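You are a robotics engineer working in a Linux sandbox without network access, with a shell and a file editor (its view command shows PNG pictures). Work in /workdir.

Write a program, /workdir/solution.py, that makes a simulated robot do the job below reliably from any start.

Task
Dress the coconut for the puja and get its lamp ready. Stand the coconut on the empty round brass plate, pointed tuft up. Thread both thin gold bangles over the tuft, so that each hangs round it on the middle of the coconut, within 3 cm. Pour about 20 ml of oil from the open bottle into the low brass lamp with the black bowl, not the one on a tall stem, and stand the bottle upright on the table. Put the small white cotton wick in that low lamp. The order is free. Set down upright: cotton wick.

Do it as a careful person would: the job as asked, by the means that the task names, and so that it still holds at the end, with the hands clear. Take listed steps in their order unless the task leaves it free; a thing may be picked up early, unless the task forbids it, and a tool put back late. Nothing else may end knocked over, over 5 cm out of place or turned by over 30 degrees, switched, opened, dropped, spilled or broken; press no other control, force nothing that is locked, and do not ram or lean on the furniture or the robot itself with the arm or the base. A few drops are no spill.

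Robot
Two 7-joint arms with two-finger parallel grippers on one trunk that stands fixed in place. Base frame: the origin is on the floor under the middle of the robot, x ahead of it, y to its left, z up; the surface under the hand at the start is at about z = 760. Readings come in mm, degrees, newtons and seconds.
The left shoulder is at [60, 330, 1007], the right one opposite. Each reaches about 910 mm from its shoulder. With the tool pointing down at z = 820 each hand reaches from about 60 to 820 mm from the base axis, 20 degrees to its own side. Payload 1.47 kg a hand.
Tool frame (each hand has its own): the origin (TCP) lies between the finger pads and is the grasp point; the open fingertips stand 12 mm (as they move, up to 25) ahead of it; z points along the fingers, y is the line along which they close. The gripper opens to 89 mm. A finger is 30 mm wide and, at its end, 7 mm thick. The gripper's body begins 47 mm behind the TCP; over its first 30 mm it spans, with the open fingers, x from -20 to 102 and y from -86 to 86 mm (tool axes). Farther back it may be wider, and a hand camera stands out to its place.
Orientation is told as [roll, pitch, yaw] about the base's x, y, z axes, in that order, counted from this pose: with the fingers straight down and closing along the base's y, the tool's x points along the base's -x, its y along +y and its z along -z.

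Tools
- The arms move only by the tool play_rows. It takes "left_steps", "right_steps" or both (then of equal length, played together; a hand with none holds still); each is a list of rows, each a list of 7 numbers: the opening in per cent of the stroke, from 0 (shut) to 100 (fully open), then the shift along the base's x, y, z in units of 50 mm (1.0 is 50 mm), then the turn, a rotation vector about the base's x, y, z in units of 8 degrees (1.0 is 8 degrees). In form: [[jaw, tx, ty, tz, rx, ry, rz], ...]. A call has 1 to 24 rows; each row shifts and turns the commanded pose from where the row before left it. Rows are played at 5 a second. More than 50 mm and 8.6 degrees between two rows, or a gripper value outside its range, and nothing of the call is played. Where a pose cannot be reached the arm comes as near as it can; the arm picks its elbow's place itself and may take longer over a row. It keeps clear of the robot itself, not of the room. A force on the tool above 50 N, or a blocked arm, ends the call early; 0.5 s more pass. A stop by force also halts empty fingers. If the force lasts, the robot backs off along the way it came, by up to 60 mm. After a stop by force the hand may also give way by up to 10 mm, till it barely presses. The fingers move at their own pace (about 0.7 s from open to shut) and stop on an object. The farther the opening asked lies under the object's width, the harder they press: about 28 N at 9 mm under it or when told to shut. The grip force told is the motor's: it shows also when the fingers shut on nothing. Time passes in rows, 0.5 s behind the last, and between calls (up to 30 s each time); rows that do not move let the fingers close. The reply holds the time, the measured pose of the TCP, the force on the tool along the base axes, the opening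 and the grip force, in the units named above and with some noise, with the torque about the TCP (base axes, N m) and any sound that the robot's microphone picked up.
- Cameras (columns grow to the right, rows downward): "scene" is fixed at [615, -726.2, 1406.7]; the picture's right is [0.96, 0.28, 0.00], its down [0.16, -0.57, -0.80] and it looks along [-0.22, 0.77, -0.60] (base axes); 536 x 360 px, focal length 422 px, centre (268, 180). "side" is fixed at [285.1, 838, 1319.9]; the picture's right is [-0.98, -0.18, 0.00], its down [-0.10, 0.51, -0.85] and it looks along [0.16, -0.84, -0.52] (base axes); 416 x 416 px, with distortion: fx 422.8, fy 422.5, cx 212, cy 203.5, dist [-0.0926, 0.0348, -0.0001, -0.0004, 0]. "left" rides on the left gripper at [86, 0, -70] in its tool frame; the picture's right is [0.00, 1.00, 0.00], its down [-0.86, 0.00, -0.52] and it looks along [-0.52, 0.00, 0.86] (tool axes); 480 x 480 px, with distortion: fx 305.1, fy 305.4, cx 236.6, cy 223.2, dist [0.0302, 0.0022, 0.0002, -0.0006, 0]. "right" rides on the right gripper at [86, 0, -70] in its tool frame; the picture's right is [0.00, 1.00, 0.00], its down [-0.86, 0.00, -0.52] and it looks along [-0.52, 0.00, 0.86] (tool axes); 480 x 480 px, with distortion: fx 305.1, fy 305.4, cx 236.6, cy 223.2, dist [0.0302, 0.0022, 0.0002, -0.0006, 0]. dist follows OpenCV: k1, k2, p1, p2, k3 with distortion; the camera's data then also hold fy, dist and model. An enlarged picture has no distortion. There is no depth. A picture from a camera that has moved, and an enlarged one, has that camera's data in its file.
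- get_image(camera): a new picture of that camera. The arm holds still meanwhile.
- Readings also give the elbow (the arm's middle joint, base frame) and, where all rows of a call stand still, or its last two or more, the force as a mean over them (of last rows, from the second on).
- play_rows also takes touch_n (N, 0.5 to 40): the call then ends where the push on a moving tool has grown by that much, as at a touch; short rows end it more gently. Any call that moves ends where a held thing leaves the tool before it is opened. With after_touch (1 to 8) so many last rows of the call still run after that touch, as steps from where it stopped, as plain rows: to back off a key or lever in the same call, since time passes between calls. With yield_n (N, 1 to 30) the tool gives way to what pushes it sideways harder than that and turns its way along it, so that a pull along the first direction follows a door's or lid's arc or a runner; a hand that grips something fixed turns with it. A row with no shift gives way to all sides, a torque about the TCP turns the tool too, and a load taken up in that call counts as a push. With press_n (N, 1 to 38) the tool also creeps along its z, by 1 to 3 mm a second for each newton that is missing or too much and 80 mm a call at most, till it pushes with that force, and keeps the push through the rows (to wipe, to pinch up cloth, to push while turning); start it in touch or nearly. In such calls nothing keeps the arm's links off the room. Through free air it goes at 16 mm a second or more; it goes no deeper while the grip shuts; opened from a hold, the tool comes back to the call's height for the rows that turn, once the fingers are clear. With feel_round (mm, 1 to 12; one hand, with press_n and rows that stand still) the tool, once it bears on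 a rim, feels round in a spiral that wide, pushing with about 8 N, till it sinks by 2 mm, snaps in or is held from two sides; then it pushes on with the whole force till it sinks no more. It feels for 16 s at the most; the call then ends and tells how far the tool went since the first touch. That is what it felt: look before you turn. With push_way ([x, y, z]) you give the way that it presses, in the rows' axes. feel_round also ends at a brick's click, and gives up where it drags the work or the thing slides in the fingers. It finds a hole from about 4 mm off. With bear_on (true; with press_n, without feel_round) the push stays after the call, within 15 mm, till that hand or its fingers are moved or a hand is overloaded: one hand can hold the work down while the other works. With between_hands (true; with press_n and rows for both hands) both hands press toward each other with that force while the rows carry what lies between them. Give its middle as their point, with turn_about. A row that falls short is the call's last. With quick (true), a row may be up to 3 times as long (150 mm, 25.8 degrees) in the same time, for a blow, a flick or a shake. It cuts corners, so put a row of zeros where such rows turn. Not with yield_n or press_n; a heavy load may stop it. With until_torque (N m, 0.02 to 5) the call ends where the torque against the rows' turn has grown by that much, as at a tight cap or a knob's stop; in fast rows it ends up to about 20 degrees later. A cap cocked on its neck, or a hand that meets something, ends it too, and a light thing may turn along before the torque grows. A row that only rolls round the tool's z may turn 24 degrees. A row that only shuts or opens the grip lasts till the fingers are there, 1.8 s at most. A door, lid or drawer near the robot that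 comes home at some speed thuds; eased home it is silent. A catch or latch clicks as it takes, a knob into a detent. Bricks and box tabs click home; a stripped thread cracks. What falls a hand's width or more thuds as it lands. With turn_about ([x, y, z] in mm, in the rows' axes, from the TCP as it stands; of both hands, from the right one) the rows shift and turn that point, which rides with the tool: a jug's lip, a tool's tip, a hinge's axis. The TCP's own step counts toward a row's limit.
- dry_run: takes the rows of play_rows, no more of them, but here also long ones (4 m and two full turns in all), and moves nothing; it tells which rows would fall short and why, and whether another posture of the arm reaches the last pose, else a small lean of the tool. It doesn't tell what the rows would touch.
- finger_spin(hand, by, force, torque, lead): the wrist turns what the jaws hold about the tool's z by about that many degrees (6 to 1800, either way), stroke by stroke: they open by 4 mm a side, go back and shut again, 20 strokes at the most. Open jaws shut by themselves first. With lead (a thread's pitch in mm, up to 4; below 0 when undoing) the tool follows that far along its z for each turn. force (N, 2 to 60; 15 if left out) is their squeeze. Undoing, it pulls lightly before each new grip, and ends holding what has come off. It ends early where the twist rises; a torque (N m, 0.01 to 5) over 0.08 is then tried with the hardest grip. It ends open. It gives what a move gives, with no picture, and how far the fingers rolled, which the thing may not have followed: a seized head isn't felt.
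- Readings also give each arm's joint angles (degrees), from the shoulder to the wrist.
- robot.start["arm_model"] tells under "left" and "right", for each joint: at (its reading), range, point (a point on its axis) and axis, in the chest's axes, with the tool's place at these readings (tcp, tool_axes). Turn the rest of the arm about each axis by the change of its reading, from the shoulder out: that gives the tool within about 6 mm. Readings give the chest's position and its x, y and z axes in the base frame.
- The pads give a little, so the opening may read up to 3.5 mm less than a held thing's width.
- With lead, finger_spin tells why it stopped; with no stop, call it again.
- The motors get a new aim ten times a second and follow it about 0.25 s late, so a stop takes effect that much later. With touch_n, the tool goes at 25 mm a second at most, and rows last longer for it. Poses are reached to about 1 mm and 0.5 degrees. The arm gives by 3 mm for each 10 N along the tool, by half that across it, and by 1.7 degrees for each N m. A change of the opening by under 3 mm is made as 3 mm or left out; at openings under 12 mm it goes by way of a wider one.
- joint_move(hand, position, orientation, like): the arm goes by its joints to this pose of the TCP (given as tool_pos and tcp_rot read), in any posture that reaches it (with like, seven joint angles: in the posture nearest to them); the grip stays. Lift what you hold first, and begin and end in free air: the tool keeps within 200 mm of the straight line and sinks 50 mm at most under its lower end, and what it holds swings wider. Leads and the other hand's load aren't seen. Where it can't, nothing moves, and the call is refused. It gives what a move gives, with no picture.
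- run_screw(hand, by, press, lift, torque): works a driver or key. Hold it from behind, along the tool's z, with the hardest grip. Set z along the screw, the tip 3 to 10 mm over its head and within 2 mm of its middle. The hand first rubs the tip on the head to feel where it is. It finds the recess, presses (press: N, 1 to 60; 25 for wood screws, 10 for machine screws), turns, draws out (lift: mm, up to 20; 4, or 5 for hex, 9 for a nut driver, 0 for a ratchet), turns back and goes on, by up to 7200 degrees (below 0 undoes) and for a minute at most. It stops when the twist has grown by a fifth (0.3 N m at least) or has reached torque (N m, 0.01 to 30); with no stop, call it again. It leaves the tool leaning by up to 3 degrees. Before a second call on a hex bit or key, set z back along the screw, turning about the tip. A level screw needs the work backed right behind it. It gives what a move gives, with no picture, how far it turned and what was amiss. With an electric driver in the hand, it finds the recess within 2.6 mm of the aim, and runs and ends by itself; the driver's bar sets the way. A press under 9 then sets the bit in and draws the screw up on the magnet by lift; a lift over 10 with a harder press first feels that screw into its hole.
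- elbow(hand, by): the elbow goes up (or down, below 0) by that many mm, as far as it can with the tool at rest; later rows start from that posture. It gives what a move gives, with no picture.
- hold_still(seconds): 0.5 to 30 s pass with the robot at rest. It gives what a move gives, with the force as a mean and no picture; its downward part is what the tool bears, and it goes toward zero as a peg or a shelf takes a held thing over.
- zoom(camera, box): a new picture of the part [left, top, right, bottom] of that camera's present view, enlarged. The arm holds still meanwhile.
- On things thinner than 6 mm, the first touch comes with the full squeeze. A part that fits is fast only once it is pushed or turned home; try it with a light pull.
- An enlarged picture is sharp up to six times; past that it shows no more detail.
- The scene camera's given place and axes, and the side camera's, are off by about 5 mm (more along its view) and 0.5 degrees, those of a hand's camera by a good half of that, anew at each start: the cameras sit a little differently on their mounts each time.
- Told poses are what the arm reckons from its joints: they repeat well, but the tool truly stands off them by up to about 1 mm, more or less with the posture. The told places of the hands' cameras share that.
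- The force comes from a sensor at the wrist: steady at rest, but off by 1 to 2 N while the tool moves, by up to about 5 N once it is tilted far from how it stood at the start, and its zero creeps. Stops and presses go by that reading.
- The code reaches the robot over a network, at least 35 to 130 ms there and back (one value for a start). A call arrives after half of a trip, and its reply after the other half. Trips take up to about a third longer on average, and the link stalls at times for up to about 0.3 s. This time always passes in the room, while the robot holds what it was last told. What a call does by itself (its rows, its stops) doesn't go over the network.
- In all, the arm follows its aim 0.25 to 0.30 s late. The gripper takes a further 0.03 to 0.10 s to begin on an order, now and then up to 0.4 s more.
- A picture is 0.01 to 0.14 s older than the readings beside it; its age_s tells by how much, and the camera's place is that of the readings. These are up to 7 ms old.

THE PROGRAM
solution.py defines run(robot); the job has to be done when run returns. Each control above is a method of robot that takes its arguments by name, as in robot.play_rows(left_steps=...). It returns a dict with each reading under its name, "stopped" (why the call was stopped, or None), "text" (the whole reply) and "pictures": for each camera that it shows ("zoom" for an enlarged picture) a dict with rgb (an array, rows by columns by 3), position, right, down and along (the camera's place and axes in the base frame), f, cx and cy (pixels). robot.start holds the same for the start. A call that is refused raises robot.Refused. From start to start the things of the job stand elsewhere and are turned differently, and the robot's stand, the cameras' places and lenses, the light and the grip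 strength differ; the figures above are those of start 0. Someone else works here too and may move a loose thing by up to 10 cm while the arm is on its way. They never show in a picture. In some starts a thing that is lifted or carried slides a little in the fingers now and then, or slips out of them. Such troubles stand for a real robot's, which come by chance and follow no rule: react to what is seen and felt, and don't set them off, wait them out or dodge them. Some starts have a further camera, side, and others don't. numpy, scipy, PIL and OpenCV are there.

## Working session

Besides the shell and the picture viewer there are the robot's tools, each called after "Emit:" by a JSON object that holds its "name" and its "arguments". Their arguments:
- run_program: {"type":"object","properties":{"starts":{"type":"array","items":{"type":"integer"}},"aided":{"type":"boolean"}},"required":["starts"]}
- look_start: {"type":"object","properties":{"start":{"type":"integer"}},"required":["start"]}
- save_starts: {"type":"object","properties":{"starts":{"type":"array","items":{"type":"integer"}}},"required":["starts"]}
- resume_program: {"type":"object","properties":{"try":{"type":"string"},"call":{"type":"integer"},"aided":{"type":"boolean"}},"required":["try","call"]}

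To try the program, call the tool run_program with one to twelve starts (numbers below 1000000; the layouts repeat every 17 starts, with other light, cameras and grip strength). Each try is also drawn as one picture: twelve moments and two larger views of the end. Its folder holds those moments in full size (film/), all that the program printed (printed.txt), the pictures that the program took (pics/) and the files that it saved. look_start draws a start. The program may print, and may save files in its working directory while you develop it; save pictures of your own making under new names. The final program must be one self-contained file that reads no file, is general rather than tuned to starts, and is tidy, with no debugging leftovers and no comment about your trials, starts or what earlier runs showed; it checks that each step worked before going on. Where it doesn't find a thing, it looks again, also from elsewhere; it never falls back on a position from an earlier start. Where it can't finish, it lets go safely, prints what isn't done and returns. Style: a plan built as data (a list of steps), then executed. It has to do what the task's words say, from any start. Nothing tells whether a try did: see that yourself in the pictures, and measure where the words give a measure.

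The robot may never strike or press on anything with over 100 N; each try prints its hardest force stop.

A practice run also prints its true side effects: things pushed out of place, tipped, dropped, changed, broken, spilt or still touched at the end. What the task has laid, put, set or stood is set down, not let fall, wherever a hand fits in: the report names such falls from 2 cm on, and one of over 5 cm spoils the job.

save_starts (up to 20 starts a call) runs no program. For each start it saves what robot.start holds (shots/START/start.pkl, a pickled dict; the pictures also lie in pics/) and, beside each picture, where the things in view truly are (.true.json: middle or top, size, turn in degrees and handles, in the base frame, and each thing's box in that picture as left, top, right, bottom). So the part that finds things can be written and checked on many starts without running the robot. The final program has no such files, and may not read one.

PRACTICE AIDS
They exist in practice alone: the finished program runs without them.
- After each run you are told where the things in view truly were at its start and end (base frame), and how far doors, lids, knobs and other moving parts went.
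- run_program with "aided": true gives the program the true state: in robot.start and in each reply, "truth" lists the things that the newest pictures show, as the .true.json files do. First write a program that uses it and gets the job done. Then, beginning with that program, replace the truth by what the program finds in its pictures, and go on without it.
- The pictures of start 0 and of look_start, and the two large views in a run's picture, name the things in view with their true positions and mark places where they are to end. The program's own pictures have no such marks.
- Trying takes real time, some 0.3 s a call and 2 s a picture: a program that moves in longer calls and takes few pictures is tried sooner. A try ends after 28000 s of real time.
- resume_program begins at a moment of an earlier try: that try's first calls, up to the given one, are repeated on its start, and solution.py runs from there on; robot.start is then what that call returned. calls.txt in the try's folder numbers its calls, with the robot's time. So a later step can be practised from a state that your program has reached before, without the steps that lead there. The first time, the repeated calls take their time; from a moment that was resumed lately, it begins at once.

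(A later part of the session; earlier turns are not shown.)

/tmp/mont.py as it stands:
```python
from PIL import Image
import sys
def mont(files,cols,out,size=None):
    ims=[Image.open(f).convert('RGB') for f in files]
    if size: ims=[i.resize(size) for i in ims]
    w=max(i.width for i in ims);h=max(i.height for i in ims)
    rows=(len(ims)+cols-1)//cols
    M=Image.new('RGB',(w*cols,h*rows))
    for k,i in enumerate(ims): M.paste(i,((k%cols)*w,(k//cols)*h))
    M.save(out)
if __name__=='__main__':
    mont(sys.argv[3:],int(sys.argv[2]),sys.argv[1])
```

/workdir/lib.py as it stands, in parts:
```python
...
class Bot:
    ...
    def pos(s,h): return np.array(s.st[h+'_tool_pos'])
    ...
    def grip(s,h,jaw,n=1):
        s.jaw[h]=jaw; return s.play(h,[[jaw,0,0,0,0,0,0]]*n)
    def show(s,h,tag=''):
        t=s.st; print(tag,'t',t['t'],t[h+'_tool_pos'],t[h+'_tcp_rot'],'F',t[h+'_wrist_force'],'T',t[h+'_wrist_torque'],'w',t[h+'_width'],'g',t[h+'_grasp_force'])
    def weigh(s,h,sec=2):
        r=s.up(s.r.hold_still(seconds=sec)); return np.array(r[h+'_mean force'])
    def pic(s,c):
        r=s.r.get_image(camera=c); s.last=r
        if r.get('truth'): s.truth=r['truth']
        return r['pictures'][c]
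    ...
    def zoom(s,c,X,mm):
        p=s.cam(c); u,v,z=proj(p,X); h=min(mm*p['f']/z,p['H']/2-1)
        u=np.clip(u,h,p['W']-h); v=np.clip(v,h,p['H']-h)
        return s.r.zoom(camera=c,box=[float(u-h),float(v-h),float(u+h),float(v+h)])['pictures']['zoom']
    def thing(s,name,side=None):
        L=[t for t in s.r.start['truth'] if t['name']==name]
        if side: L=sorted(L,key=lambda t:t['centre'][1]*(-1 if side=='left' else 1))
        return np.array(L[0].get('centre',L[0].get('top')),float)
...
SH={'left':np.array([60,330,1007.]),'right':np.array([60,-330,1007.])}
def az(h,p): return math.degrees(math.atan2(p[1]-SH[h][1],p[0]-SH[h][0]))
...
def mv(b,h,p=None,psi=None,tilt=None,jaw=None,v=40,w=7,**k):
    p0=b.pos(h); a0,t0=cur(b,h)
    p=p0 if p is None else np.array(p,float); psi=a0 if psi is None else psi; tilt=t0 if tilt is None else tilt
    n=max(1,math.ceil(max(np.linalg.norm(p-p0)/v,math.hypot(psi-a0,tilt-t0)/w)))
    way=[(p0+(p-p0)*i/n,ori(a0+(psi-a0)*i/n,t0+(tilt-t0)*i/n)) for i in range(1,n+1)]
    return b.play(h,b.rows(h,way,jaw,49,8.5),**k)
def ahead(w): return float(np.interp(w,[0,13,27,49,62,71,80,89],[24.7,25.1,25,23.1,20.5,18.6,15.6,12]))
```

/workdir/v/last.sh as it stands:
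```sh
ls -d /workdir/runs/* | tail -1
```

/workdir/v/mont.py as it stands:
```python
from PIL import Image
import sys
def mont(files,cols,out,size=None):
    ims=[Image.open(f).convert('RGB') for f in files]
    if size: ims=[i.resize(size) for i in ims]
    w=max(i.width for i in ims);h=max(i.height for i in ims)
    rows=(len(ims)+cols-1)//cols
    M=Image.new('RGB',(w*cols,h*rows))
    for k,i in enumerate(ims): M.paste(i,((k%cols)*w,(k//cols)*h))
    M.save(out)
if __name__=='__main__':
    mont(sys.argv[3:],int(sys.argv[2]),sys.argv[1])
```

Emit:
{"name": "run_program", "arguments": {"starts": [0], "aided": true}}

```text
start 0: the program ran to its end; ended at 128 s after 96 calls; force stops 0; side effects: none; picture: runs/005_start0/film.png
truly, at the start (base frame, mm): coconut middle [473.0, 178.0, 838.0], turned 100.0 degrees; brass flower plate middle [545.0, -20.0, 769.0], turned -90.0 degrees; gold bangle middle [525.0, 370.0, 762.0], turned 53.0 degrees; gold bangle middle [485.0, -191.0, 762.0], turned 9.0 degrees; lamp oil bottle middle [647.0, -316.0, 834.0], turned -137.0 degrees; low brass lamp middle [584.0, -200.0, 781.0], turned -90.0 degrees; puja table top [770.0, 0.0, 760.0], turned -90.0 degrees; cotton wick middle [547.0, 286.0, 774.0], turned 120.0 degrees; kubera lamp top [590.0, -200.0, 782.0], turned -90.0 degrees; oil bottle cap middle [650.0, -420.0, 767.0], turned -90.0 degrees
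truly, at the end (base frame, mm): coconut middle [473.0, 178.0, 838.0], turned 100.0 degrees; brass flower plate middle [545.0, -20.0, 769.0], turned -90.0 degrees; gold bangle middle [525.0, 370.0, 762.0], turned 53.0 degrees; gold bangle middle [485.0, -191.0, 762.0], turned 9.0 degrees; lamp oil bottle middle [648.0, -315.0, 834.0], turned -135.0 degrees; low brass lamp middle [584.0, -200.0, 781.0], turned -90.0 degrees; puja table top [770.0, 0.0, 760.0], turned -90.0 degrees; cotton wick middle [547.0, 286.0, 774.0], turned 120.0 degrees; kubera lamp top [590.0, -200.0, 782.0], turned -90.0 degrees; rubber key tag middle [761.0, -3.0, 783.0], turned to -0.0 degrees (shut 0.0, open 100.0); large split ring middle [776.0, -18.0, 769.0], turned to -0.0 degrees (shut 0.0, open 110.0); dimple key middle [783.0, 18.0, 768.0], turned -5.0 degrees; copper puja dish middle [800.0, 0.0, 778.0], turned -90.0 degrees; brass lever key middle [800.0, -21.0, 773.0], turned 72.0 degrees; medallion middle [811.0, -31.0, 769.0], turned to 0.0 degrees (shut 0.0, open 100.0); fleece cloth middle [814.0, -9.0, 762.0], its own corners [[652.0, 241.0, 762.0], [656.0, -242.0, 764.0], [973.0, -252.0, 763.0], [969.0, 231.0, 763.0]], 100% lying open
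truly, parts that move: locker door turns from 0 (shut) to 120 (open) degrees: 0 at the start, 0 to 0 on the way, 0 at the end; rubber key tag turns from 0 (shut) to 100 (open) degrees: -0 at the start, -0 to -0 on the way, -0 at the end; large split ring turns from 0 (shut) to 110 (open) degrees: -0 at the start, -0 to -0 on the way, -0 at the end; medallion turns from 0 (shut) to 100 (open) degrees: 0 at the start, 0 to 0 on the way, 0 at the end; small split ring turns from 0 (shut) to 80 (open) degrees: -0 at the start, -0 to -0 on the way, -0 at the end
0.1, 0.0] T [-0.03, -0.02, -0.02] w 48.5 g 27.6
[ 0.02  0.05 -1.01]
lift t 19.7 [642.5, -316.3, 846.5] [0.0, 65.1, -178.7] F [0.0, -0.3, -1.1] T [0.02, -0.02, 0.05] w 48.5 g 27.7
th 84 [ 0.21  0.14 -1.15] t 46.7 [505.6, -201.9, 838.3] [0.0, -18.9, -178.5] F [0.5, -0.1, -1.5] T [0.01, 0.07, -0.01] w 48.5 g 27.6
th 86 [ 0.05  0.22 -1.17] t 52.2 [504.2, -202.4, 840.7] [0.0, -21.0, -178.5] F [-0.1, 0.2, -1.2] T [-0.04, -0.02, 0.01] w 48.5 g 27.7
th 87 [ 0.15  0.21 -1.2 ] t 57.7 [505.5, -202.4, 840.6] [-0.2, -22.1, -178.9] F [0.2, 0.3, -0.9] T [-0.04, 0.02, 0.01] w 48.5 g 27.5
th 88 [ 0.27  0.13 -1.24] t 63.3 [505.8, -202.0, 842.4] [0.0, -23.0, -178.5] F [0.3, 0.2, -1.3] T [-0.03, 0.05, 0.0] w 48.5 g 27.2
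th 89 [ 0.17  0.1  -1.22] t 68.8 [505.2, -202.1, 843.3] [0.3, -23.8, -178.6] F [0.2, 0.4, -1.1] T [-0.06, 0.04, 0.02] w 48.5 g 27.9
th 90 [ 0.2   0.24 -1.08] t 74.4 [506.8, -201.8, 844.0] [-0.2, -25.1, -178.9] F [0.3, 0.1, -1.1] T [-0.03, 0.06, 0.01] w 48.0 g 27.1
th 91 [ 0.14  0.36 -1.13] t 80.0 [505.9, -202.0, 844.4] [-0.1, -25.5, -178.5] F [0.2, 0.4, -1.0] T [-0.06, 0.05, 0.03] w 48.0 g 26.0
th 92 [ 0.12  0.38 -1.09] t 85.6 [505.9, -202.0, 844.4] [-0.1, -25.5, -178.5] F [-0.3, 0.5, -1.0] T [-0.07, -0.02, 0.02] w 48.0 g 27.2
   SHORT ['right hand out of reach, approached as far as the arm can: row 1 (row 1: joint 5, 6 at its end (1 is at the shoulder); short by 4.0 mm and 3.0 degrees)']
th 93 [ 0.14  0.33 -1.02] t 91.2 [505.9, -202.0, 844.4] [-0.1, -25.5, -178.5] F [-0.2, 0.5, -1.1] T [-0.07, 0.0, 0.03] w 48.0 g 26.3
th 94 [ 0.2   0.26 -0.97] t 96.9 [504.4, -202.4, 847.1] [0.0, -25.6, -178.5] F [0.4, 0.4, -1.0] T [-0.05, 0.07, 0.01] w 48.0 g 26.2
th 60 [ 0.09  0.07 -0.67] t 101.8 [508.1, -201.2, 825.8] [-0.4, 4.6, -178.6] F [0.0, -0.1, -0.7] T [0.01, -0.02, 0.01] w 48.0 g 26.9
th 40 [ 0.21  0.09 -0.73] t 106.2 [507.4, -201.8, 833.3] [0.1, 25.0, -178.6] F [0.3, 0.2, -0.7] T [-0.02, 0.02, -0.01] w 48.0 g 26.0
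th 20 [ 0.19  0.04 -0.59] t 110.9 [506.5, -202.0, 842.6] [0.0, 45.1, -178.7] F [0.3, 0.2, -0.7] T [-0.02, 0.02, -0.02] w 48.0 g 26.9
[ 0.32  0.11 -0.64]
   stopped: stopped in row 7 (right hand): the force on the tool changed by as much as was asked; the commanded pose now lies on the row's line, as far along as the tool got
down t 120.4 [642.8, -315.4, 831.0] [-0.4, 65.1, -179.2] F [0.4, 0.0, 0.2] T [0.01, 0.03, 0.02] w 48.0 g 26.9
[0.17 0.27 0.01]
 t 127.6 [500.0, -329.8, 1050.7] [0.0, 31.1, -178.3] F [0.2, 0.4, 0.3] T [-0.06, 0.05, -0.04] w 88.8 g 0.0
```

```bash
cd $(sh /workdir/v/last.sh); ls pics | grep png | tr '\n' ' '; L=($(ls pics/*zoom.png)); python3 /tmp/mont.py /workdir/v/a.png 4 ${L[@]:0:3} ${L[@]:10:3} ${L[@]:14:1} ${L[@]:16:1} ${L[@]:22:1} $(ls pics/*right.png | tail -2 | head -1) ${L[@]: -2:2}
```

```text
000_left.png 000_right.png 000_scene.png 000_side.png 005_right.png 010_right.png 014_right.png 017_right.png 025_zoom.png 026_zoom.png 027_zoom.png 037_zoom.png 040_right.png 041_zoom.png 043_zoom.png 046_right.png 047_zoom.png 049_zoom.png 052_right.png 053_zoom.png 055_zoom.png 058_right.png 059_zoom.png 061_zoom.png 064_right.png 065_zoom.png 067_zoom.png 070_right.png 071_zoom.png 073_zoom.png 076_right.png 077_zoom.png 079_zoom.png 082_right.png 083_zoom.png 085_zoom.png 088_right.png 089_zoom.png 091_zoom.png 094_right.png 095_zoom.png 115_right.png 116_zoom.png 117_zoom.png 
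```

View /workdir/v/a.png

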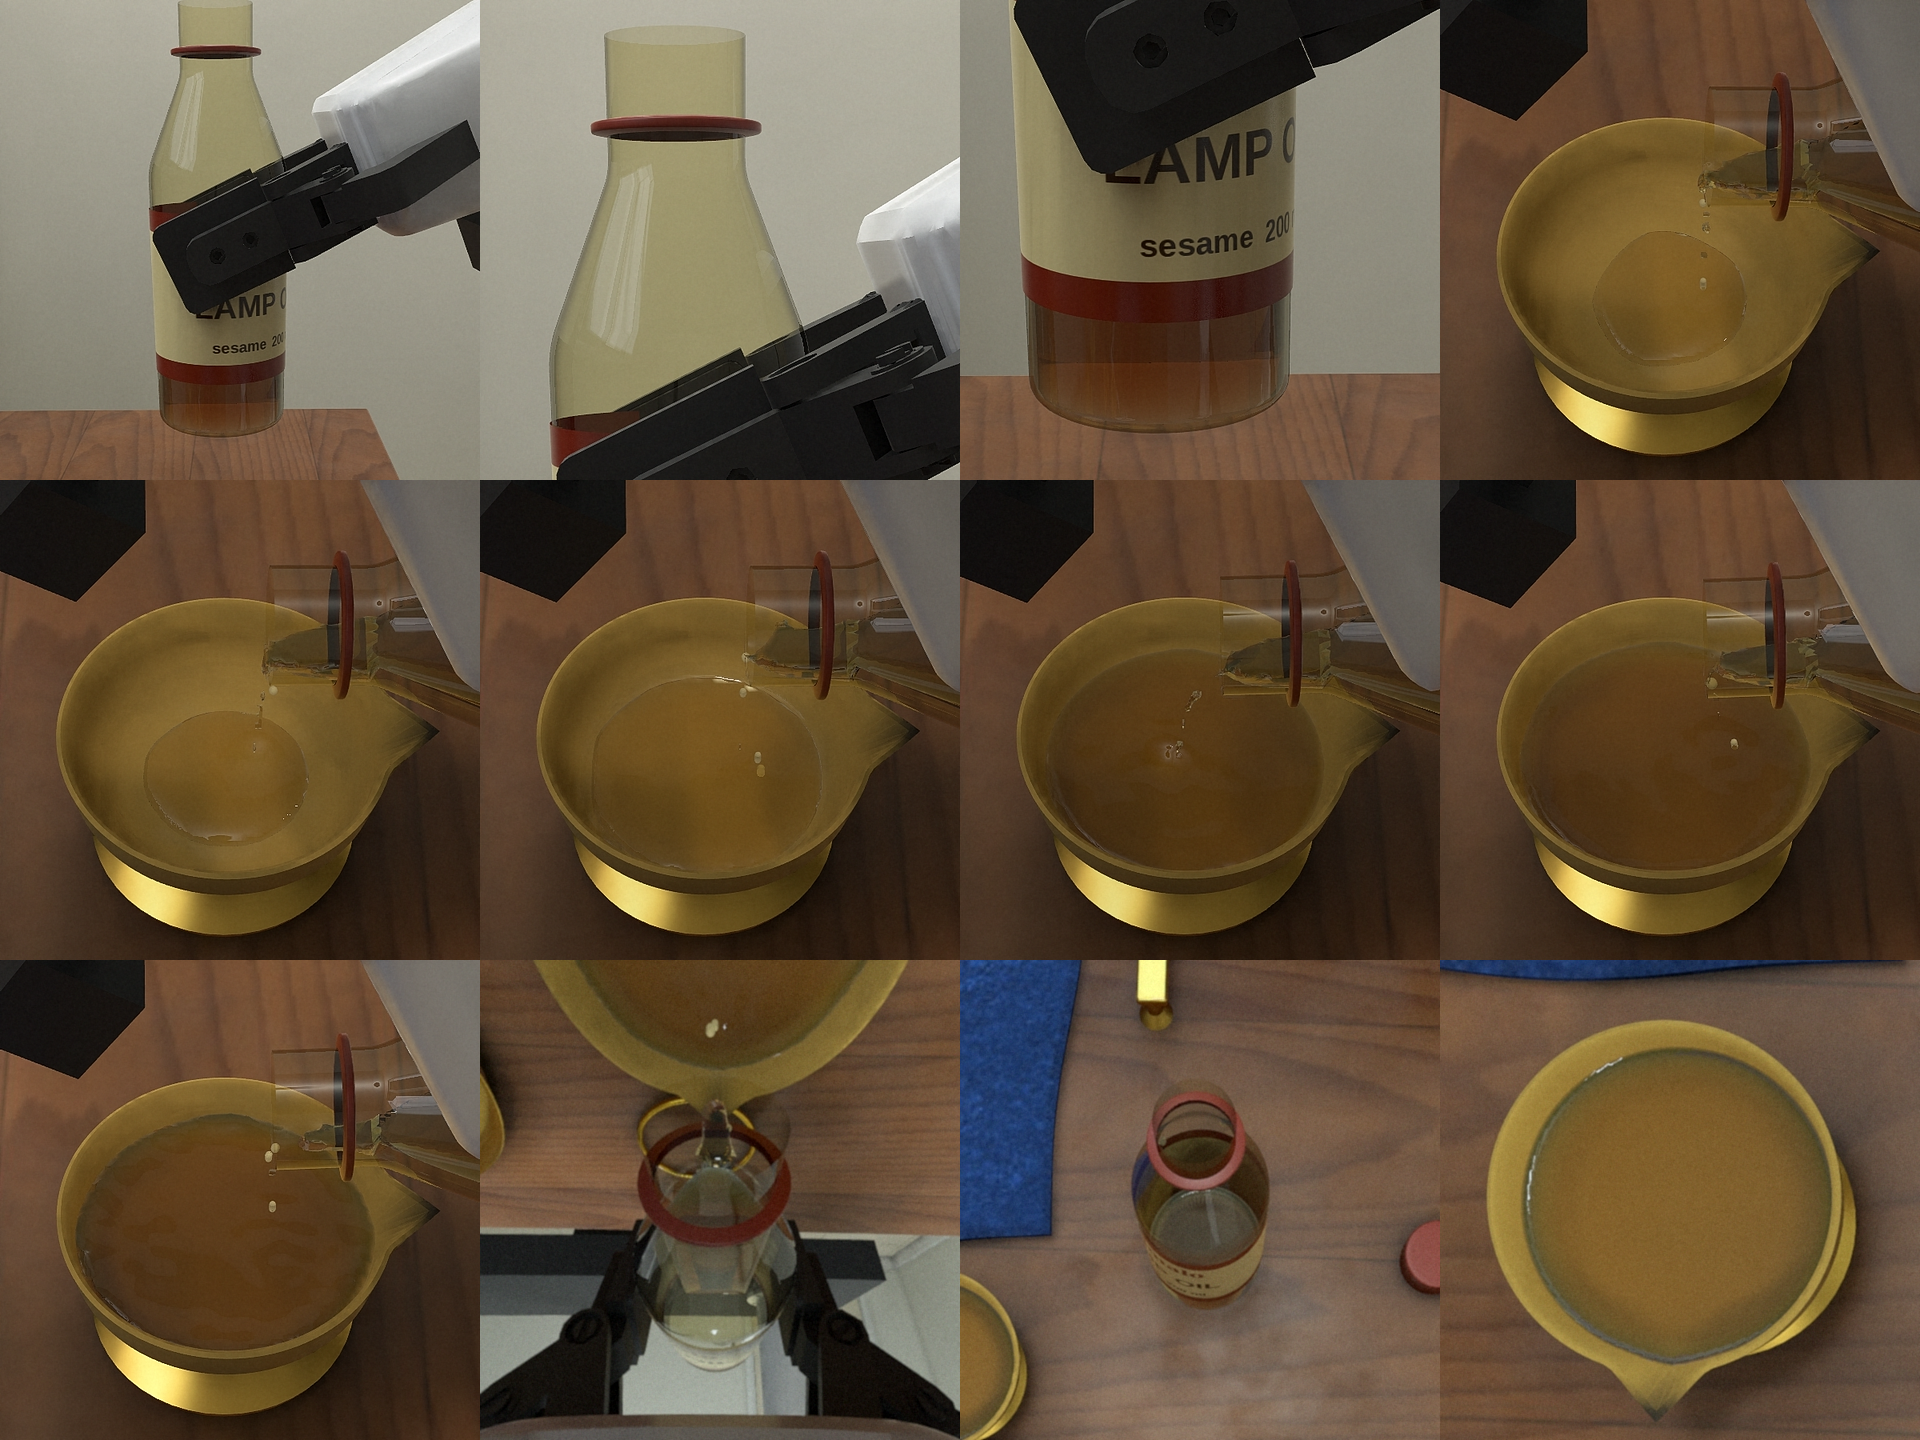

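```bash
cd /workdir; cat > ana.py <<'E'
import json,glob,numpy as np,cv2
from PIL import Image
def load(f):
    p=json.load(open(f[:-4]+'.json')); p={k:(np.array(v) if isinstance(v,list) else v) for k,v in p.items()}
    p['rgb']=np.array(Image.open(f).convert('RGB')); return p
def project(p,X):
    d=np.asarray(X,float)-p['position']; z=d@p['along']; x=d@p['right']/z; y=d@p['down']/z
    if p.get('dist') is not None:
        k1,k2,p1,p2,k3=p['dist']; r2=x*x+y*y; g=1+k1*r2+k2*r2*r2+k3*r2**3
        x,y=x*g+2*p1*x*y+p2*(r2+2*x*x),y*g+p1*(r2+2*y*y)+2*p2*x*y
    return np.stack([p['cx']+p['f']*x,p['cy']+p.get('fy',p['f'])*y],-1)
def sample(p,X,img=None):
    uv=project(p,X).astype(np.float32); sh=uv.shape[:-1]; uv=uv.reshape(sh[0],-1,2)
    im=(p['rgb'] if img is None else img).astype(np.float32)
    o=cv2.remap(im,uv[...,0],uv[...,1],cv2.INTER_LINEAR); return o.reshape(sh+im.shape[2:])
def ray(p,u,v):
    d=p['along']+p['right']*(u-p['cx'])/p['f']+p['down']*(v-p['cy'])/p['f']; return d
E
python3 - <<'E'
from ana import *
D='/workdir/runs/005_start0/pics/'
p=load(D+'026_zoom.png'); q=load(D+'027_zoom.png')
def on(p,u,v,y=-200):
    d=ray(p,u,v); t=(y-p['position'][1])/d[1]; return (p['position']+t*d).round(1)
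for n,pp,pts in (('top',p,[(125,33),(266,33),(111,128),(282,128),(129,150),(265,150),(127,175),(100,245),(75,320),(71,345),(71,420),(72,432)]),('bot',q,[(63,270),(332,275),(66,298),(331,300),(70,395),(328,395),(80,412)])):
    for u,v in pts: print(n,u,v,on(pp,u,v))
calls=[l.split() for l in open(D+'../calls.txt')]
tz=[c[1] for c in calls if c[3]=='zoom']
fs=sorted(glob.glob(D+'*zoom.png'))
g=np.stack(np.meshgrid(np.linspace(-8,8,17),np.linspace(-8,8,17)),-1)
for t,f in list(zip(tz,fs))[3:]:
    p=load(f)
    X=np.concatenate([g+[594,-200],np.full((17,17,1),786)],-1)
    c=np.median(sample(p,X).reshape(-1,3),0)
    X=np.concatenate([g*.3+[640,-185],np.full((17,17,1),760)],-1)
    w=np.median(sample(p,X).reshape(-1,3),0)
    print(t,f[-12:],c.round(1),(c[1:]/c[0]).round(3),w.round(1))
E
```

```text
top 125 33 [ 520.4 -200.  1076.5]
top 266 33 [ 495.1 -200.  1076.4]
top 111 128 [ 523.5 -200.  1061.4]
top 282 128 [ 492.2 -200.  1061.3]
top 129 150 [ 520.3 -200.  1057.8]
top 265 150 [ 495.3 -200.  1057.7]
top 127 175 [ 520.8 -200.  1053.7]
top 100 245 [ 526.3 -200.  1041.9]
top 75 320 [ 531.6 -200.  1028.7]
top 71 345 [ 532.6 -200.  1024.3]
top 71 420 [ 533.3 -200.  1010.5]
top 72 432 [ 533.2 -200.  1008.2]
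bot 63 270 [ 532.9 -200.   952.1]
bot 332 275 [ 481.9 -200.   950.9]
bot 66 298 [ 532.5 -200.   946.6]
bot 331 300 [ 482. -200.  946.]
bot 70 395 [ 532.7 -200.   927. ]
bot 328 395 [ 482.3 -200.   926.7]
bot 80 412 [ 530.9 -200.   923.5]
42.1 037_zoom.png [132.7 104.6  48.7] [0.788 0.367] [95.2 68.4 48.7]
46.8 041_zoom.png [147.9 116.9  55.1] [0.791 0.373] [107.2  77.2  55.3]
47.6 043_zoom.png [129.9 102.8  47.8] [0.791 0.368] [89.8 64.2 45.8]
52.3 047_zoom.png [135.7 107.   50.1] [0.788 0.369] [94.3 68.  48.2]
53.2 049_zoom.png [134.3 105.8  49.5] [0.788 0.368] [89.9 64.2 45.6]
57.9 053_zoom.png [118.4  93.1  42.7] [0.786 0.361] [78.7 55.9 39. ]
58.7 055_zoom.png [150.2 118.6  56.2] [0.79  0.374] [97.7 70.7 50. ]
63.4 059_zoom.png [121.7  90.6  37. ] [0.744 0.304] [87.3 62.3 43.8]
64.3 061_zoom.png [120.9  88.8  34.6] [0.735 0.287] [86.1 61.8 43.4]
68.9 065_zoom.png [111.7  80.   29.4] [0.717 0.263] [83.6 59.7 41.8]
69.9 067_zoom.png [116.2  84.3  33. ] [0.726 0.284] [84.8 61.1 42.5]
74.5 071_zoom.png [84.8 56.4 21.1] [0.666 0.249] [73.7 52.5 36.1]
75.4 073_zoom.png [80.5 54.  21.7] [0.671 0.269] [73.  51.9 35.6]
80.1 077_zoom.png [83.5 55.  23.3] [0.659 0.279] [79.1 56.6 39.2]
81.1 079_zoom.png [74.7 48.5 20. ] [0.649 0.267] [70.8 50.4 34.3]
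85.8 083_zoom.png [76.  49.2 21.3] [0.648 0.28 ] [73.1 52.1 35.9]
86.6 085_zoom.png [76.6 50.  21.8] [0.652 0.284] [74.2 53.  36.2]
91.3 089_zoom.png [84.9 55.7 25.3] [0.656 0.298] [82.1 58.9 41. ]
92.3 091_zoom.png [85.2 55.2 24.1] [0.648 0.283] [81.1 58.  40.4]
97.0 095_zoom.png [89.9 58.3 25.9] [0.649 0.288] [85.4 61.4 42.6]
127.7 116_zoom.png [0. 0. 0.] [nan nan] [0. 0. 0.]
127.8 117_zoom.png [129.5  96.2  44.2] [0.743 0.342] [106.8  83.6  65.4]<stdin>:18: RuntimeWarning: invalid value encountered in divide
```

```bash
cd /workdir; python3 - <<'E'
from ana import *
D='/workdir/runs/005_start0/pics/'
fs=sorted(glob.glob(D+'*zoom.png'))
ref=load(D+'047_zoom.png')['rgb'].astype(np.float32)
ref=cv2.GaussianBlur(ref,(0,0),1.5)
rows=[[],[]]
for n in ('065','067','071','077','095'):
    im=cv2.GaussianBlur(load(D+n+'_zoom.png')['rgb'].astype(np.float32),(0,0),1.5)
    r=np.log(im+3)-np.log(ref+3); r-=np.median(r[300:470,0:50].reshape(-1,3),0)
    rows[0].append(np.clip(load(D+n+'_zoom.png')['rgb']*1.6,0,255)[100:430,40:440])
    rows[1].append(np.clip(150+r*300,0,255)[100:430,40:440])
Image.fromarray(np.vstack([np.hstack(r) for r in rows]).astype(np.uint8)).save('v/a.png')
E
```

```text
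(no output)
```

View /workdir/v/a.png

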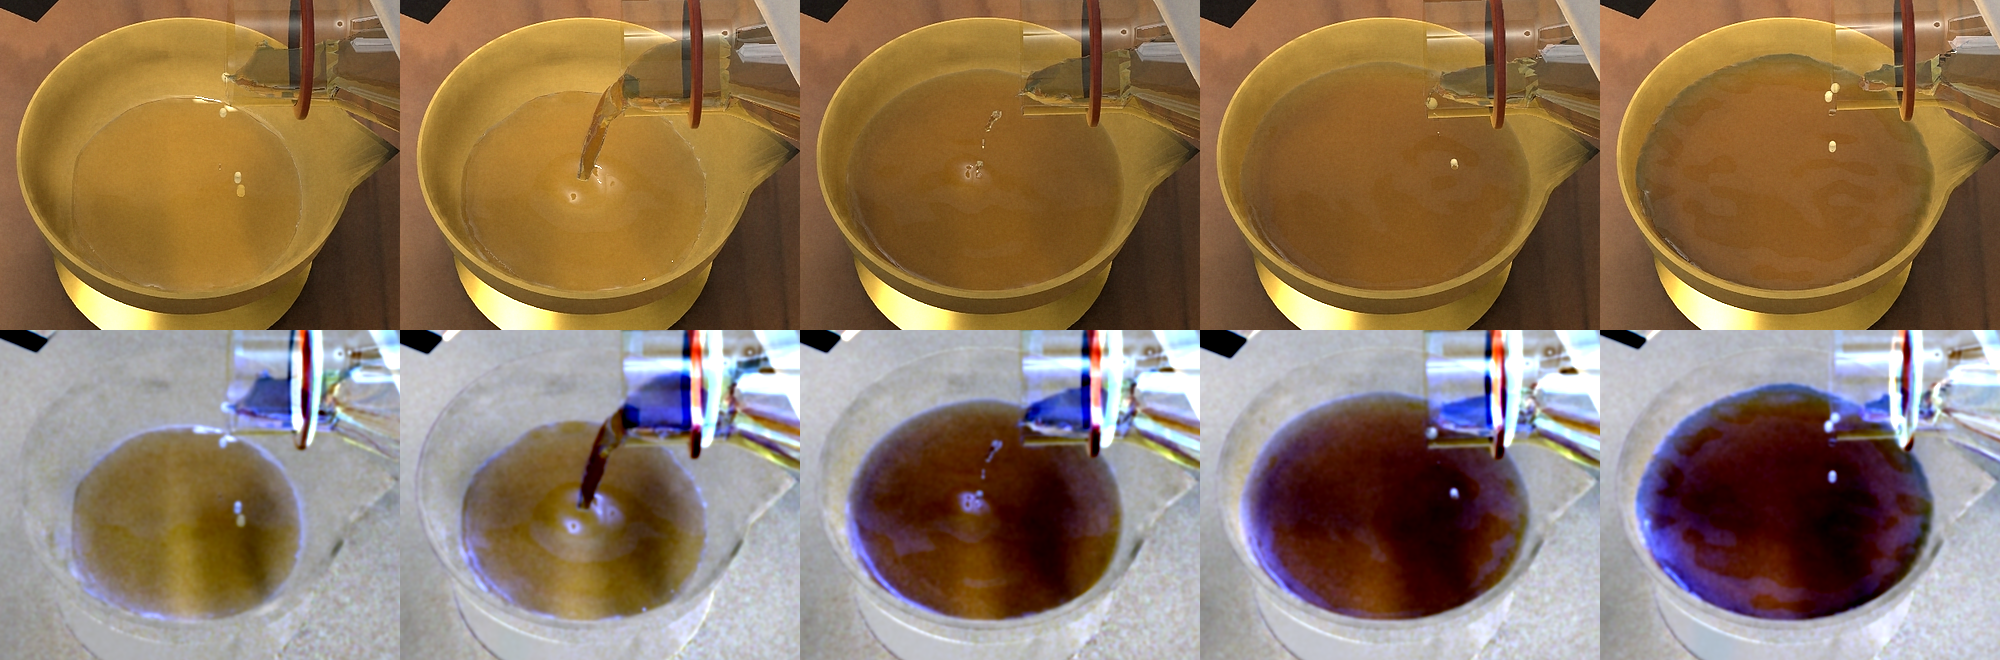

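```bash
cd /workdir; python3 - <<'E'
from ana import *
D='/workdir/runs/002_start10/pics/'
def axisview(f,C,W,H,s):
    p=load(D+f); d=np.array(C)-p['position']; d[2]=0; d/=np.linalg.norm(d); e=np.array([d[1],-d[0],0])
    u,z=np.meshgrid(np.arange(-W,W,1/s),np.arange(H,-5,-1/s))
    X=np.array(C)+u[...,None]*e+z[...,None]*np.array([0,0,1.])
    im=np.clip(sample(p,X)*1.5,0,255).astype(np.uint8).copy()
    for zz in range(0,H,10 if H>50 else 5):
        y=int((H-zz)*s); cv2.line(im,(0,y),(im.shape[1],y),(0,255,255),1); cv2.putText(im,str(zz),(2,y-2),0,.4,(255,255,255))
    for uu in range(-W,W,10 if H>50 else 5):
        x=int((uu+W)*s); cv2.line(im,(x,0),(x,im.shape[0]),(0,160,160),1)
    return im
a=axisview('004_zoom.png',[571,185,760],60,170,4); b=axisview('008_zoom.png',[499,328,760],15,40,15)
o=np.zeros((700,950,3),np.uint8); o[:a.shape[0],:a.shape[1]]=a; o[:b.shape[0],490:490+b.shape[1]]=b
Image.fromarray(o).save('v/a.png')
E
cat > solution.py <<'E'
import sys; sys.path.insert(0,'/workdir')
from lib import *
def run(robot):
    b=Bot(robot); h='left'
    C=b.thing('coconut'); P=b.thing('brass flower plate'); W=b.thing('cotton wick'); L=b.thing('kubera lamp')
    top=916; psi=az(h,C)
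    mv(b,h,[C[0],C[1],1050],psi,0,jaw=60); 
    mv(b,h,[C[0],C[1],top+60]); b.pic(h)
    mv(b,h,[C[0],C[1],top+2],v=20); w0=b.weigh(h,1); b.grip(h,0); b.show(h,'grip'); b.pic(h)
    mv(b,h,[C[0],C[1],top+35],v=10); print(b.weigh(h,1)-w0); b.show(h,'lift'); b.pic(h)
    mv(b,h,[P[0],P[1],top+35],v=25); b.show(h,'over'); b.pic(h)
    mv(b,h,[P[0],P[1],top-5],v=3,touch_n=3); b.show(h,'down'); print(b.weigh(h,1)-w0); b.pic(h)
    b.grip(h,60); mv(b,h,[P[0],P[1],top+70],v=20); b.pic(h)
    for h in('left','right'):
        G=b.thing('gold bangle',h); psi=az(h,G)
        mv(b,h,[*b.pos(h)[:2],1020]); mv(b,h,[G[0],G[1],1020],psi+(0 if h=='right' else 0),0,jaw=92)
        mv(b,h,[G[0],G[1],830]); b.pic(h)
        mv(b,h,[G[0],G[1],760+ahead(69)+1],v=15); b.show(h,'low'); b.grip(h,72); b.show(h,'grip'); b.pic(h)
        mv(b,h,[G[0],G[1],830],v=15); b.show(h,'lift'); b.pic(h)
        mv(b,h,[G[0],G[1],960]); mv(b,h,[P[0],P[1],960]); b.pic(h)
        mv(b,h,[P[0],P[1],915],v=15)
        mv(b,h,[P[0],P[1],860],v=3,touch_n=1.5); b.show(h,'thread'); b.pic(h); b.zoom('scene',[P[0],P[1],890],70)
        b.grip(h,92); mv(b,h,[P[0],P[1],1000],v=20); b.pic(h)
        mv(b,h,[450,SH[h][1]*.9,1020])
    h='left'; psi=az(h,W)
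    mv(b,h,[W[0],W[1],1020],psi,0,jaw=35); mv(b,h,[W[0],W[1],850]); b.pic(h)
    mv(b,h,[W[0],W[1],772+25],v=15); b.pic(h); b.grip(h,0); b.show(h,'wick'); b.pic(h)
    mv(b,h,[W[0],W[1],850],v=15); b.pic(h); b.zoom('scene',[W[0],W[1],820],40)
    mv(b,h,[W[0],W[1],772+25+.5],v=15); b.grip(h,35); mv(b,h,[W[0],W[1],900],v=15); b.pic(h)
    b.pic('scene')
E
```

```text
(no output)
```

View /workdir/v/a.png

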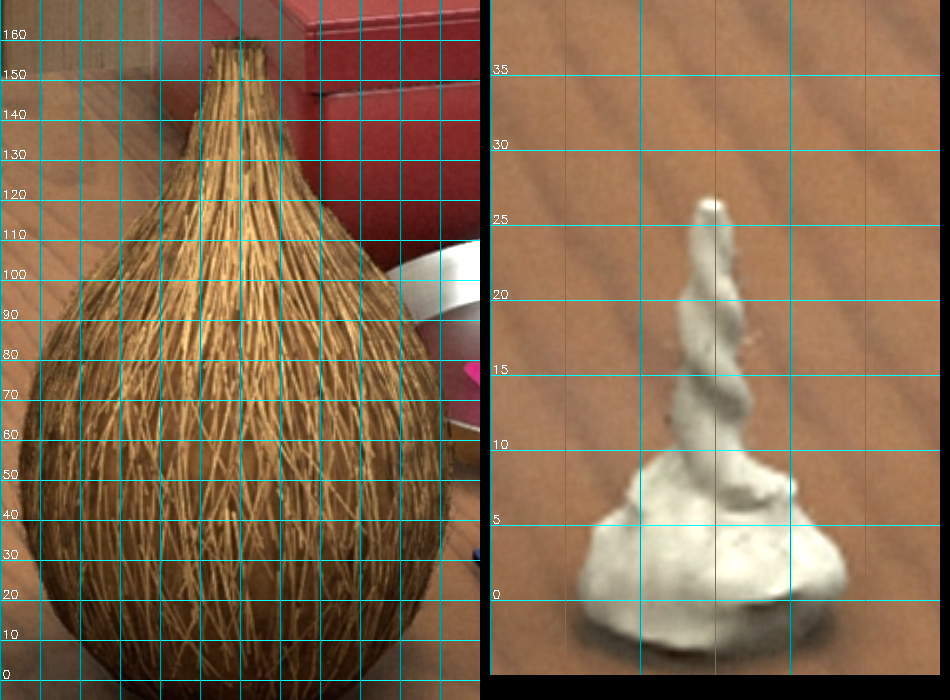

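Emit:
{"name": "run_program", "arguments": {"starts": [0,3], "aided": true}}

```text
start 0: the program ran to its end; ended at 80 s after 73 calls; force stops 0; side effects: none; picture: runs/006_start0/film.png
truly, at the start (base frame, mm): coconut middle [473.0, 178.0, 838.0], turned 100.0 degrees; brass flower plate middle [545.0, -20.0, 769.0], turned -90.0 degrees; gold bangle middle [525.0, 370.0, 762.0], turned 53.0 degrees; gold bangle middle [485.0, -191.0, 762.0], turned 9.0 degrees; lamp oil bottle middle [647.0, -316.0, 834.0], turned -137.0 degrees; low brass lamp middle [584.0, -200.0, 781.0], turned -90.0 degrees; puja table top [770.0, 0.0, 760.0], turned -90.0 degrees; cotton wick middle [547.0, 286.0, 774.0], turned 120.0 degrees; kubera lamp top [590.0, -200.0, 782.0], turned -90.0 degrees; oil bottle cap middle [650.0, -420.0, 767.0], turned -90.0 degrees
truly, at the end (base frame, mm): coconut middle [547.0, -21.0, 842.0], turned 101.0 degrees; brass flower plate middle [545.0, -20.0, 769.0], turned -90.0 degrees; gold bangle middle [547.0, -20.0, 874.0], turned 49.0 degrees; gold bangle middle [485.0, -191.0, 762.0], turned 7.0 degrees; lamp oil bottle middle [647.0, -316.0, 834.0], turned -137.0 degrees; low brass lamp middle [584.0, -200.0, 781.0], turned -90.0 degrees; puja table top [770.0, 0.0, 760.0], turned -90.0 degrees; cotton wick middle [547.0, 286.0, 774.0], turned 120.0 degrees; kubera lamp top [590.0, -200.0, 782.0], turned -90.0 degrees; rose petal middle [699.0, 347.0, 766.0], turned 66.0 degrees; rose petal middle [723.0, 335.0, 766.0], turned -100.0 degrees; rose petal middle [727.0, 310.0, 766.0], turned 96.0 degrees; rose petal middle [721.0, 369.0, 766.0], turned -108.0 degrees; rose petal middle [741.0, 359.0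, 769.0], turned 118.0 degrees; steel petal plate middle [745.0, 345.0, 769.0], turned -90.0 degrees; rose petal middle [752.0, 336.0, 766.0], turned -172.0 degrees
truly, parts that move: rubber key tag turns from 0 (shut) to 100 (open) degrees: -0 at the start, -0 to -0 on the way, -0 at the end; large split ring turns from 0 (shut) to 110 (open) degrees: -0 at the start, -0 to -0 on the way, -0 at the end; medallion turns from 0 (shut) to 100 (open) degrees: 0 at the start, 0 to 0 on the way, 0 at the end
grip t 10.2 [472.6, 177.5, 917.3] [-0.1, -0.2, 159.6] F [0.6, 0.3, 1.1] T [-0.03, -0.02, 0.02] w 30.8 g 27.9
[-0.07  0.15 -5.19]
lift t 13.2 [472.8, 178.0, 951.0] [-0.1, -0.3, 159.6] F [0.0, 0.1, -5.1] T [-0.01, -0.01, 0.01] w 30.8 g 27.5
over t 15.7 [545.1, -20.1, 950.8] [-0.1, 0.0, 159.6] F [0.2, 0.2, -5.1] T [0.0, 0.02, 0.01] w 30.0 g 28.2
   stopped: stopped in row 13 (left hand): the force on the tool changed by as much as was asked; the commanded pose now lies on the row's line, as far along as the tool got
down t 18.9 [545.3, -20.5, 922.6] [-0.1, 0.1, 159.6] F [0.3, 0.1, -3.9] T [0.02, -0.04, 0.0] w 30.0 g 27.5
[ 0.01  0.27 -4.71]
low t 29.3 [525.7, 369.4, 779.8] [-0.1, -0.1, -175.1] F [0.0, 0.4, 0.1] T [-0.06, -0.01, 0.01] w 81.2 g 0.1
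grip t 30.4 [525.6, 369.1, 780.5] [0.0, -0.1, -175.1] F [-0.4, 0.0, 1.8] T [-0.03, -0.04, 0.0] w 67.2 g 6.5
lift t 31.9 [524.5, 369.6, 829.5] [-0.1, -0.1, -175.1] F [-0.2, 0.1, -0.3] T [-0.01, -0.03, 0.03] w 67.2 g 6.2
   stopped: stopped in row 10 (left hand): the force on the tool changed by as much as was asked; the commanded pose now lies on the row's line, as far along as the tool got
thread t 39.8 [545.0, -20.0, 893.6] [-0.1, -0.1, -175.1] F [-0.2, -0.2, 1.1] T [-0.08, -0.05, -0.01] w 64.0 g 7.7
low t 54.5 [484.8, -191.6, 778.4] [-0.3, -0.3, -161.8] F [0.3, 0.4, 0.1] T [-0.06, 0.04, 0.01] w 82.0 g 0.1
grip t 55.5 [485.5, -191.1, 780.8] [0.0, -0.1, -161.9] F [0.6, -1.0, 3.1] T [-0.14, -0.03, 0.02] w 66.0 g 5.5
   stopped: stopped in row 3 (right hand): the held thing left the tool; the commanded pose is now the measured one
lift t 56.5 [484.5, -190.8, 807.2] [-0.1, -0.2, -161.8] F [0.1, -0.2, -0.6] T [0.02, 0.01, 0.01] w 64.0 g 0.1
   stopped: stopped in row 9 (right hand): the force on the tool changed by as much as was asked; the commanded pose now lies on the row's line, as far along as the tool got
thread t 63.2 [544.5, -19.7, 896.2] [-0.1, -0.3, -161.8] F [0.2, -0.1, -0.4] T [0.02, 0.03, 0.0] w 64.0 g 0.0
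wick t 74.1 [547.1, 286.0, 796.5] [-0.3, 0.0, 175.0] F [-0.2, 0.1, 0.2] T [-0.01, -0.03, 0.03] w 2.5 g 24.3

start 3: the program ran to its end; ended at 91 s after 74 calls; force stops 0; side effects: none; picture: runs/006_start3/film.png
truly, at the start (base frame, mm): coconut middle [560.0, 274.0, 838.0], turned -3.0 degrees; brass flower plate middle [485.0, 7.0, 769.0], turned 33.0 degrees; gold bangle middle [433.0, 361.0, 762.0], turned 129.0 degrees; gold bangle middle [408.0, -211.0, 762.0], turned 148.0 degrees; lamp oil bottle middle [470.0, -475.0, 834.0], turned 141.0 degrees; low brass lamp middle [445.0, -353.0, 781.0], turned -7.0 degrees; puja table top [770.0, 50.0, 760.0], turned -90.0 degrees; cotton wick middle [545.0, 381.0, 774.0], turned 141.0 degrees; kubera lamp top [446.0, -347.0, 782.0], turned -7.0 degrees; oil bottle cap middle [650.0, -370.0, 767.0], turned -90.0 degrees
truly, at the end (base frame, mm): coconut middle [559.0, 272.0, 838.0], turned -6.0 degrees; brass flower plate middle [485.0, 7.0, 769.0], turned 33.0 degrees; gold bangle middle [433.0, 364.0, 762.0], turned 129.0 degrees; gold bangle middle [407.0, -210.0, 762.0], turned 150.0 degrees; lamp oil bottle middle [470.0, -475.0, 834.0], turned 141.0 degrees; low brass lamp middle [445.0, -353.0, 781.0], turned -7.0 degrees; puja table top [770.0, 50.0, 760.0], turned -90.0 degrees; cotton wick middle [546.0, 382.0, 774.0], turned 142.0 degrees; kubera lamp top [446.0, -347.0, 782.0], turned -7.0 degrees; rose petal middle [699.0, 397.0, 766.0], turned 66.0 degrees; rose petal middle [723.0, 385.0, 766.0], turned -100.0 degrees; rose petal middle [721.0, 419.0, 766.0], turned -108.0 degrees; rose petal middle [727.0, 360.0, 766.0], turned 96.0 degrees; rose petal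 middle [741.0, 409.0, 769.0], turned 118.0 degrees; steel petal plate middle [745.0, 395.0, 769.0], turned -90.0 degrees; rose petal middle [752.0, 386.0, 766.0], turned -172.0 degrees
truly, parts that move: rubber key tag turns from 0 (shut) to 100 (open) degrees: -0 at the start, -0 to -0 on the way, -0 at the end; medallion turns from 0 (shut) to 100 (open) degrees: 0 at the start, 0 to 0 on the way, 0 at the end; small split ring turns from 0 (shut) to 80 (open) degrees: -0 at the start, -0 to -0 on the way, -0 at the end
grip t 11.4 [559.7, 273.2, 918.1] [-0.4, 0.1, 173.7] F [0.1, 0.2, 1.1] T [0.02, -0.05, 0.0] w 29.2 g 26.4
   stopped: stopped in row 4 (left hand): the held thing left the tool; the commanded pose is now the measured one
[-0.09  0.07 -0.33]
lift t 14.5 [559.8, 273.6, 950.5] [0.1, 0.1, 173.7] F [-0.4, 0.2, -0.3] T [-0.03, -0.05, -0.01] w 0.0 g 20.2
over t 17.6 [485.8, 7.8, 950.7] [0.1, 0.0, 173.8] F [-0.4, 0.2, -0.1] T [-0.01, -0.07, -0.01] w 0.0 g 20.0
down t 21.1 [484.6, 6.1, 911.1] [0.1, 0.0, 173.7] F [-0.4, 0.2, 0.1] T [-0.02, -0.06, 0.0] w 0.0 g 19.8
[-0.1   0.03  0.18]
low t 32.2 [433.0, 360.4, 780.3] [0.0, -0.1, -175.4] F [-0.1, -0.1, 0.1] T [0.01, -0.02, 0.0] w 82.1 g 0.1
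grip t 33.7 [434.0, 360.4, 782.2] [-0.2, 0.0, -175.4] F [-1.0, -0.8, 6.4] T [0.17, 0.0, 0.02] w 66.7 g 7.8
   stopped: stopped in row 3 (left hand): the held thing left the tool; the commanded pose is now the measured one
lift t 34.8 [432.5, 360.9, 806.9] [0.1, 0.0, -175.4] F [-1.0, 0.0, -0.2] T [0.01, -0.14, -0.01] w 63.2 g 0.2
thread t 44.5 [485.2, 6.8, 861.1] [0.1, -0.1, -175.4] F [-0.1, -0.3, -0.1] T [0.05, -0.01, 0.0] w 63.2 g 0.0
low t 59.9 [408.2, -211.0, 779.9] [0.1, 0.1, -161.4] F [0.2, -0.2, 0.1] T [0.02, 0.05, 0.0] w 82.1 g 0.0
grip t 61.1 [409.7, -210.5, 782.6] [0.0, 0.2, -161.1] F [0.8, -1.8, 5.3] T [0.06, 0.15, 0.02] w 65.1 g 9.2
   stopped: stopped in row 3 (right hand): the held thing left the tool; the commanded pose is now the measured one
lift t 62.2 [407.1, -210.2, 807.5] [0.3, 0.2, -161.0] F [0.1, -0.2, 0.2] T [0.04, 0.02, 0.01] w 63.2 g 0.0
thread t 71.5 [485.5, 6.9, 860.2] [-0.1, 0.0, -161.0] F [0.2, -0.1, -0.1] T [0.01, 0.03, 0.0] w 63.2 g 0.2
wick t 84.1 [544.0, 380.8, 796.4] [-0.1, 0.2, -173.7] F [-0.4, -0.2, 0.2] T [0.03, -0.06, 0.0] w 2.4 g 23.4
```

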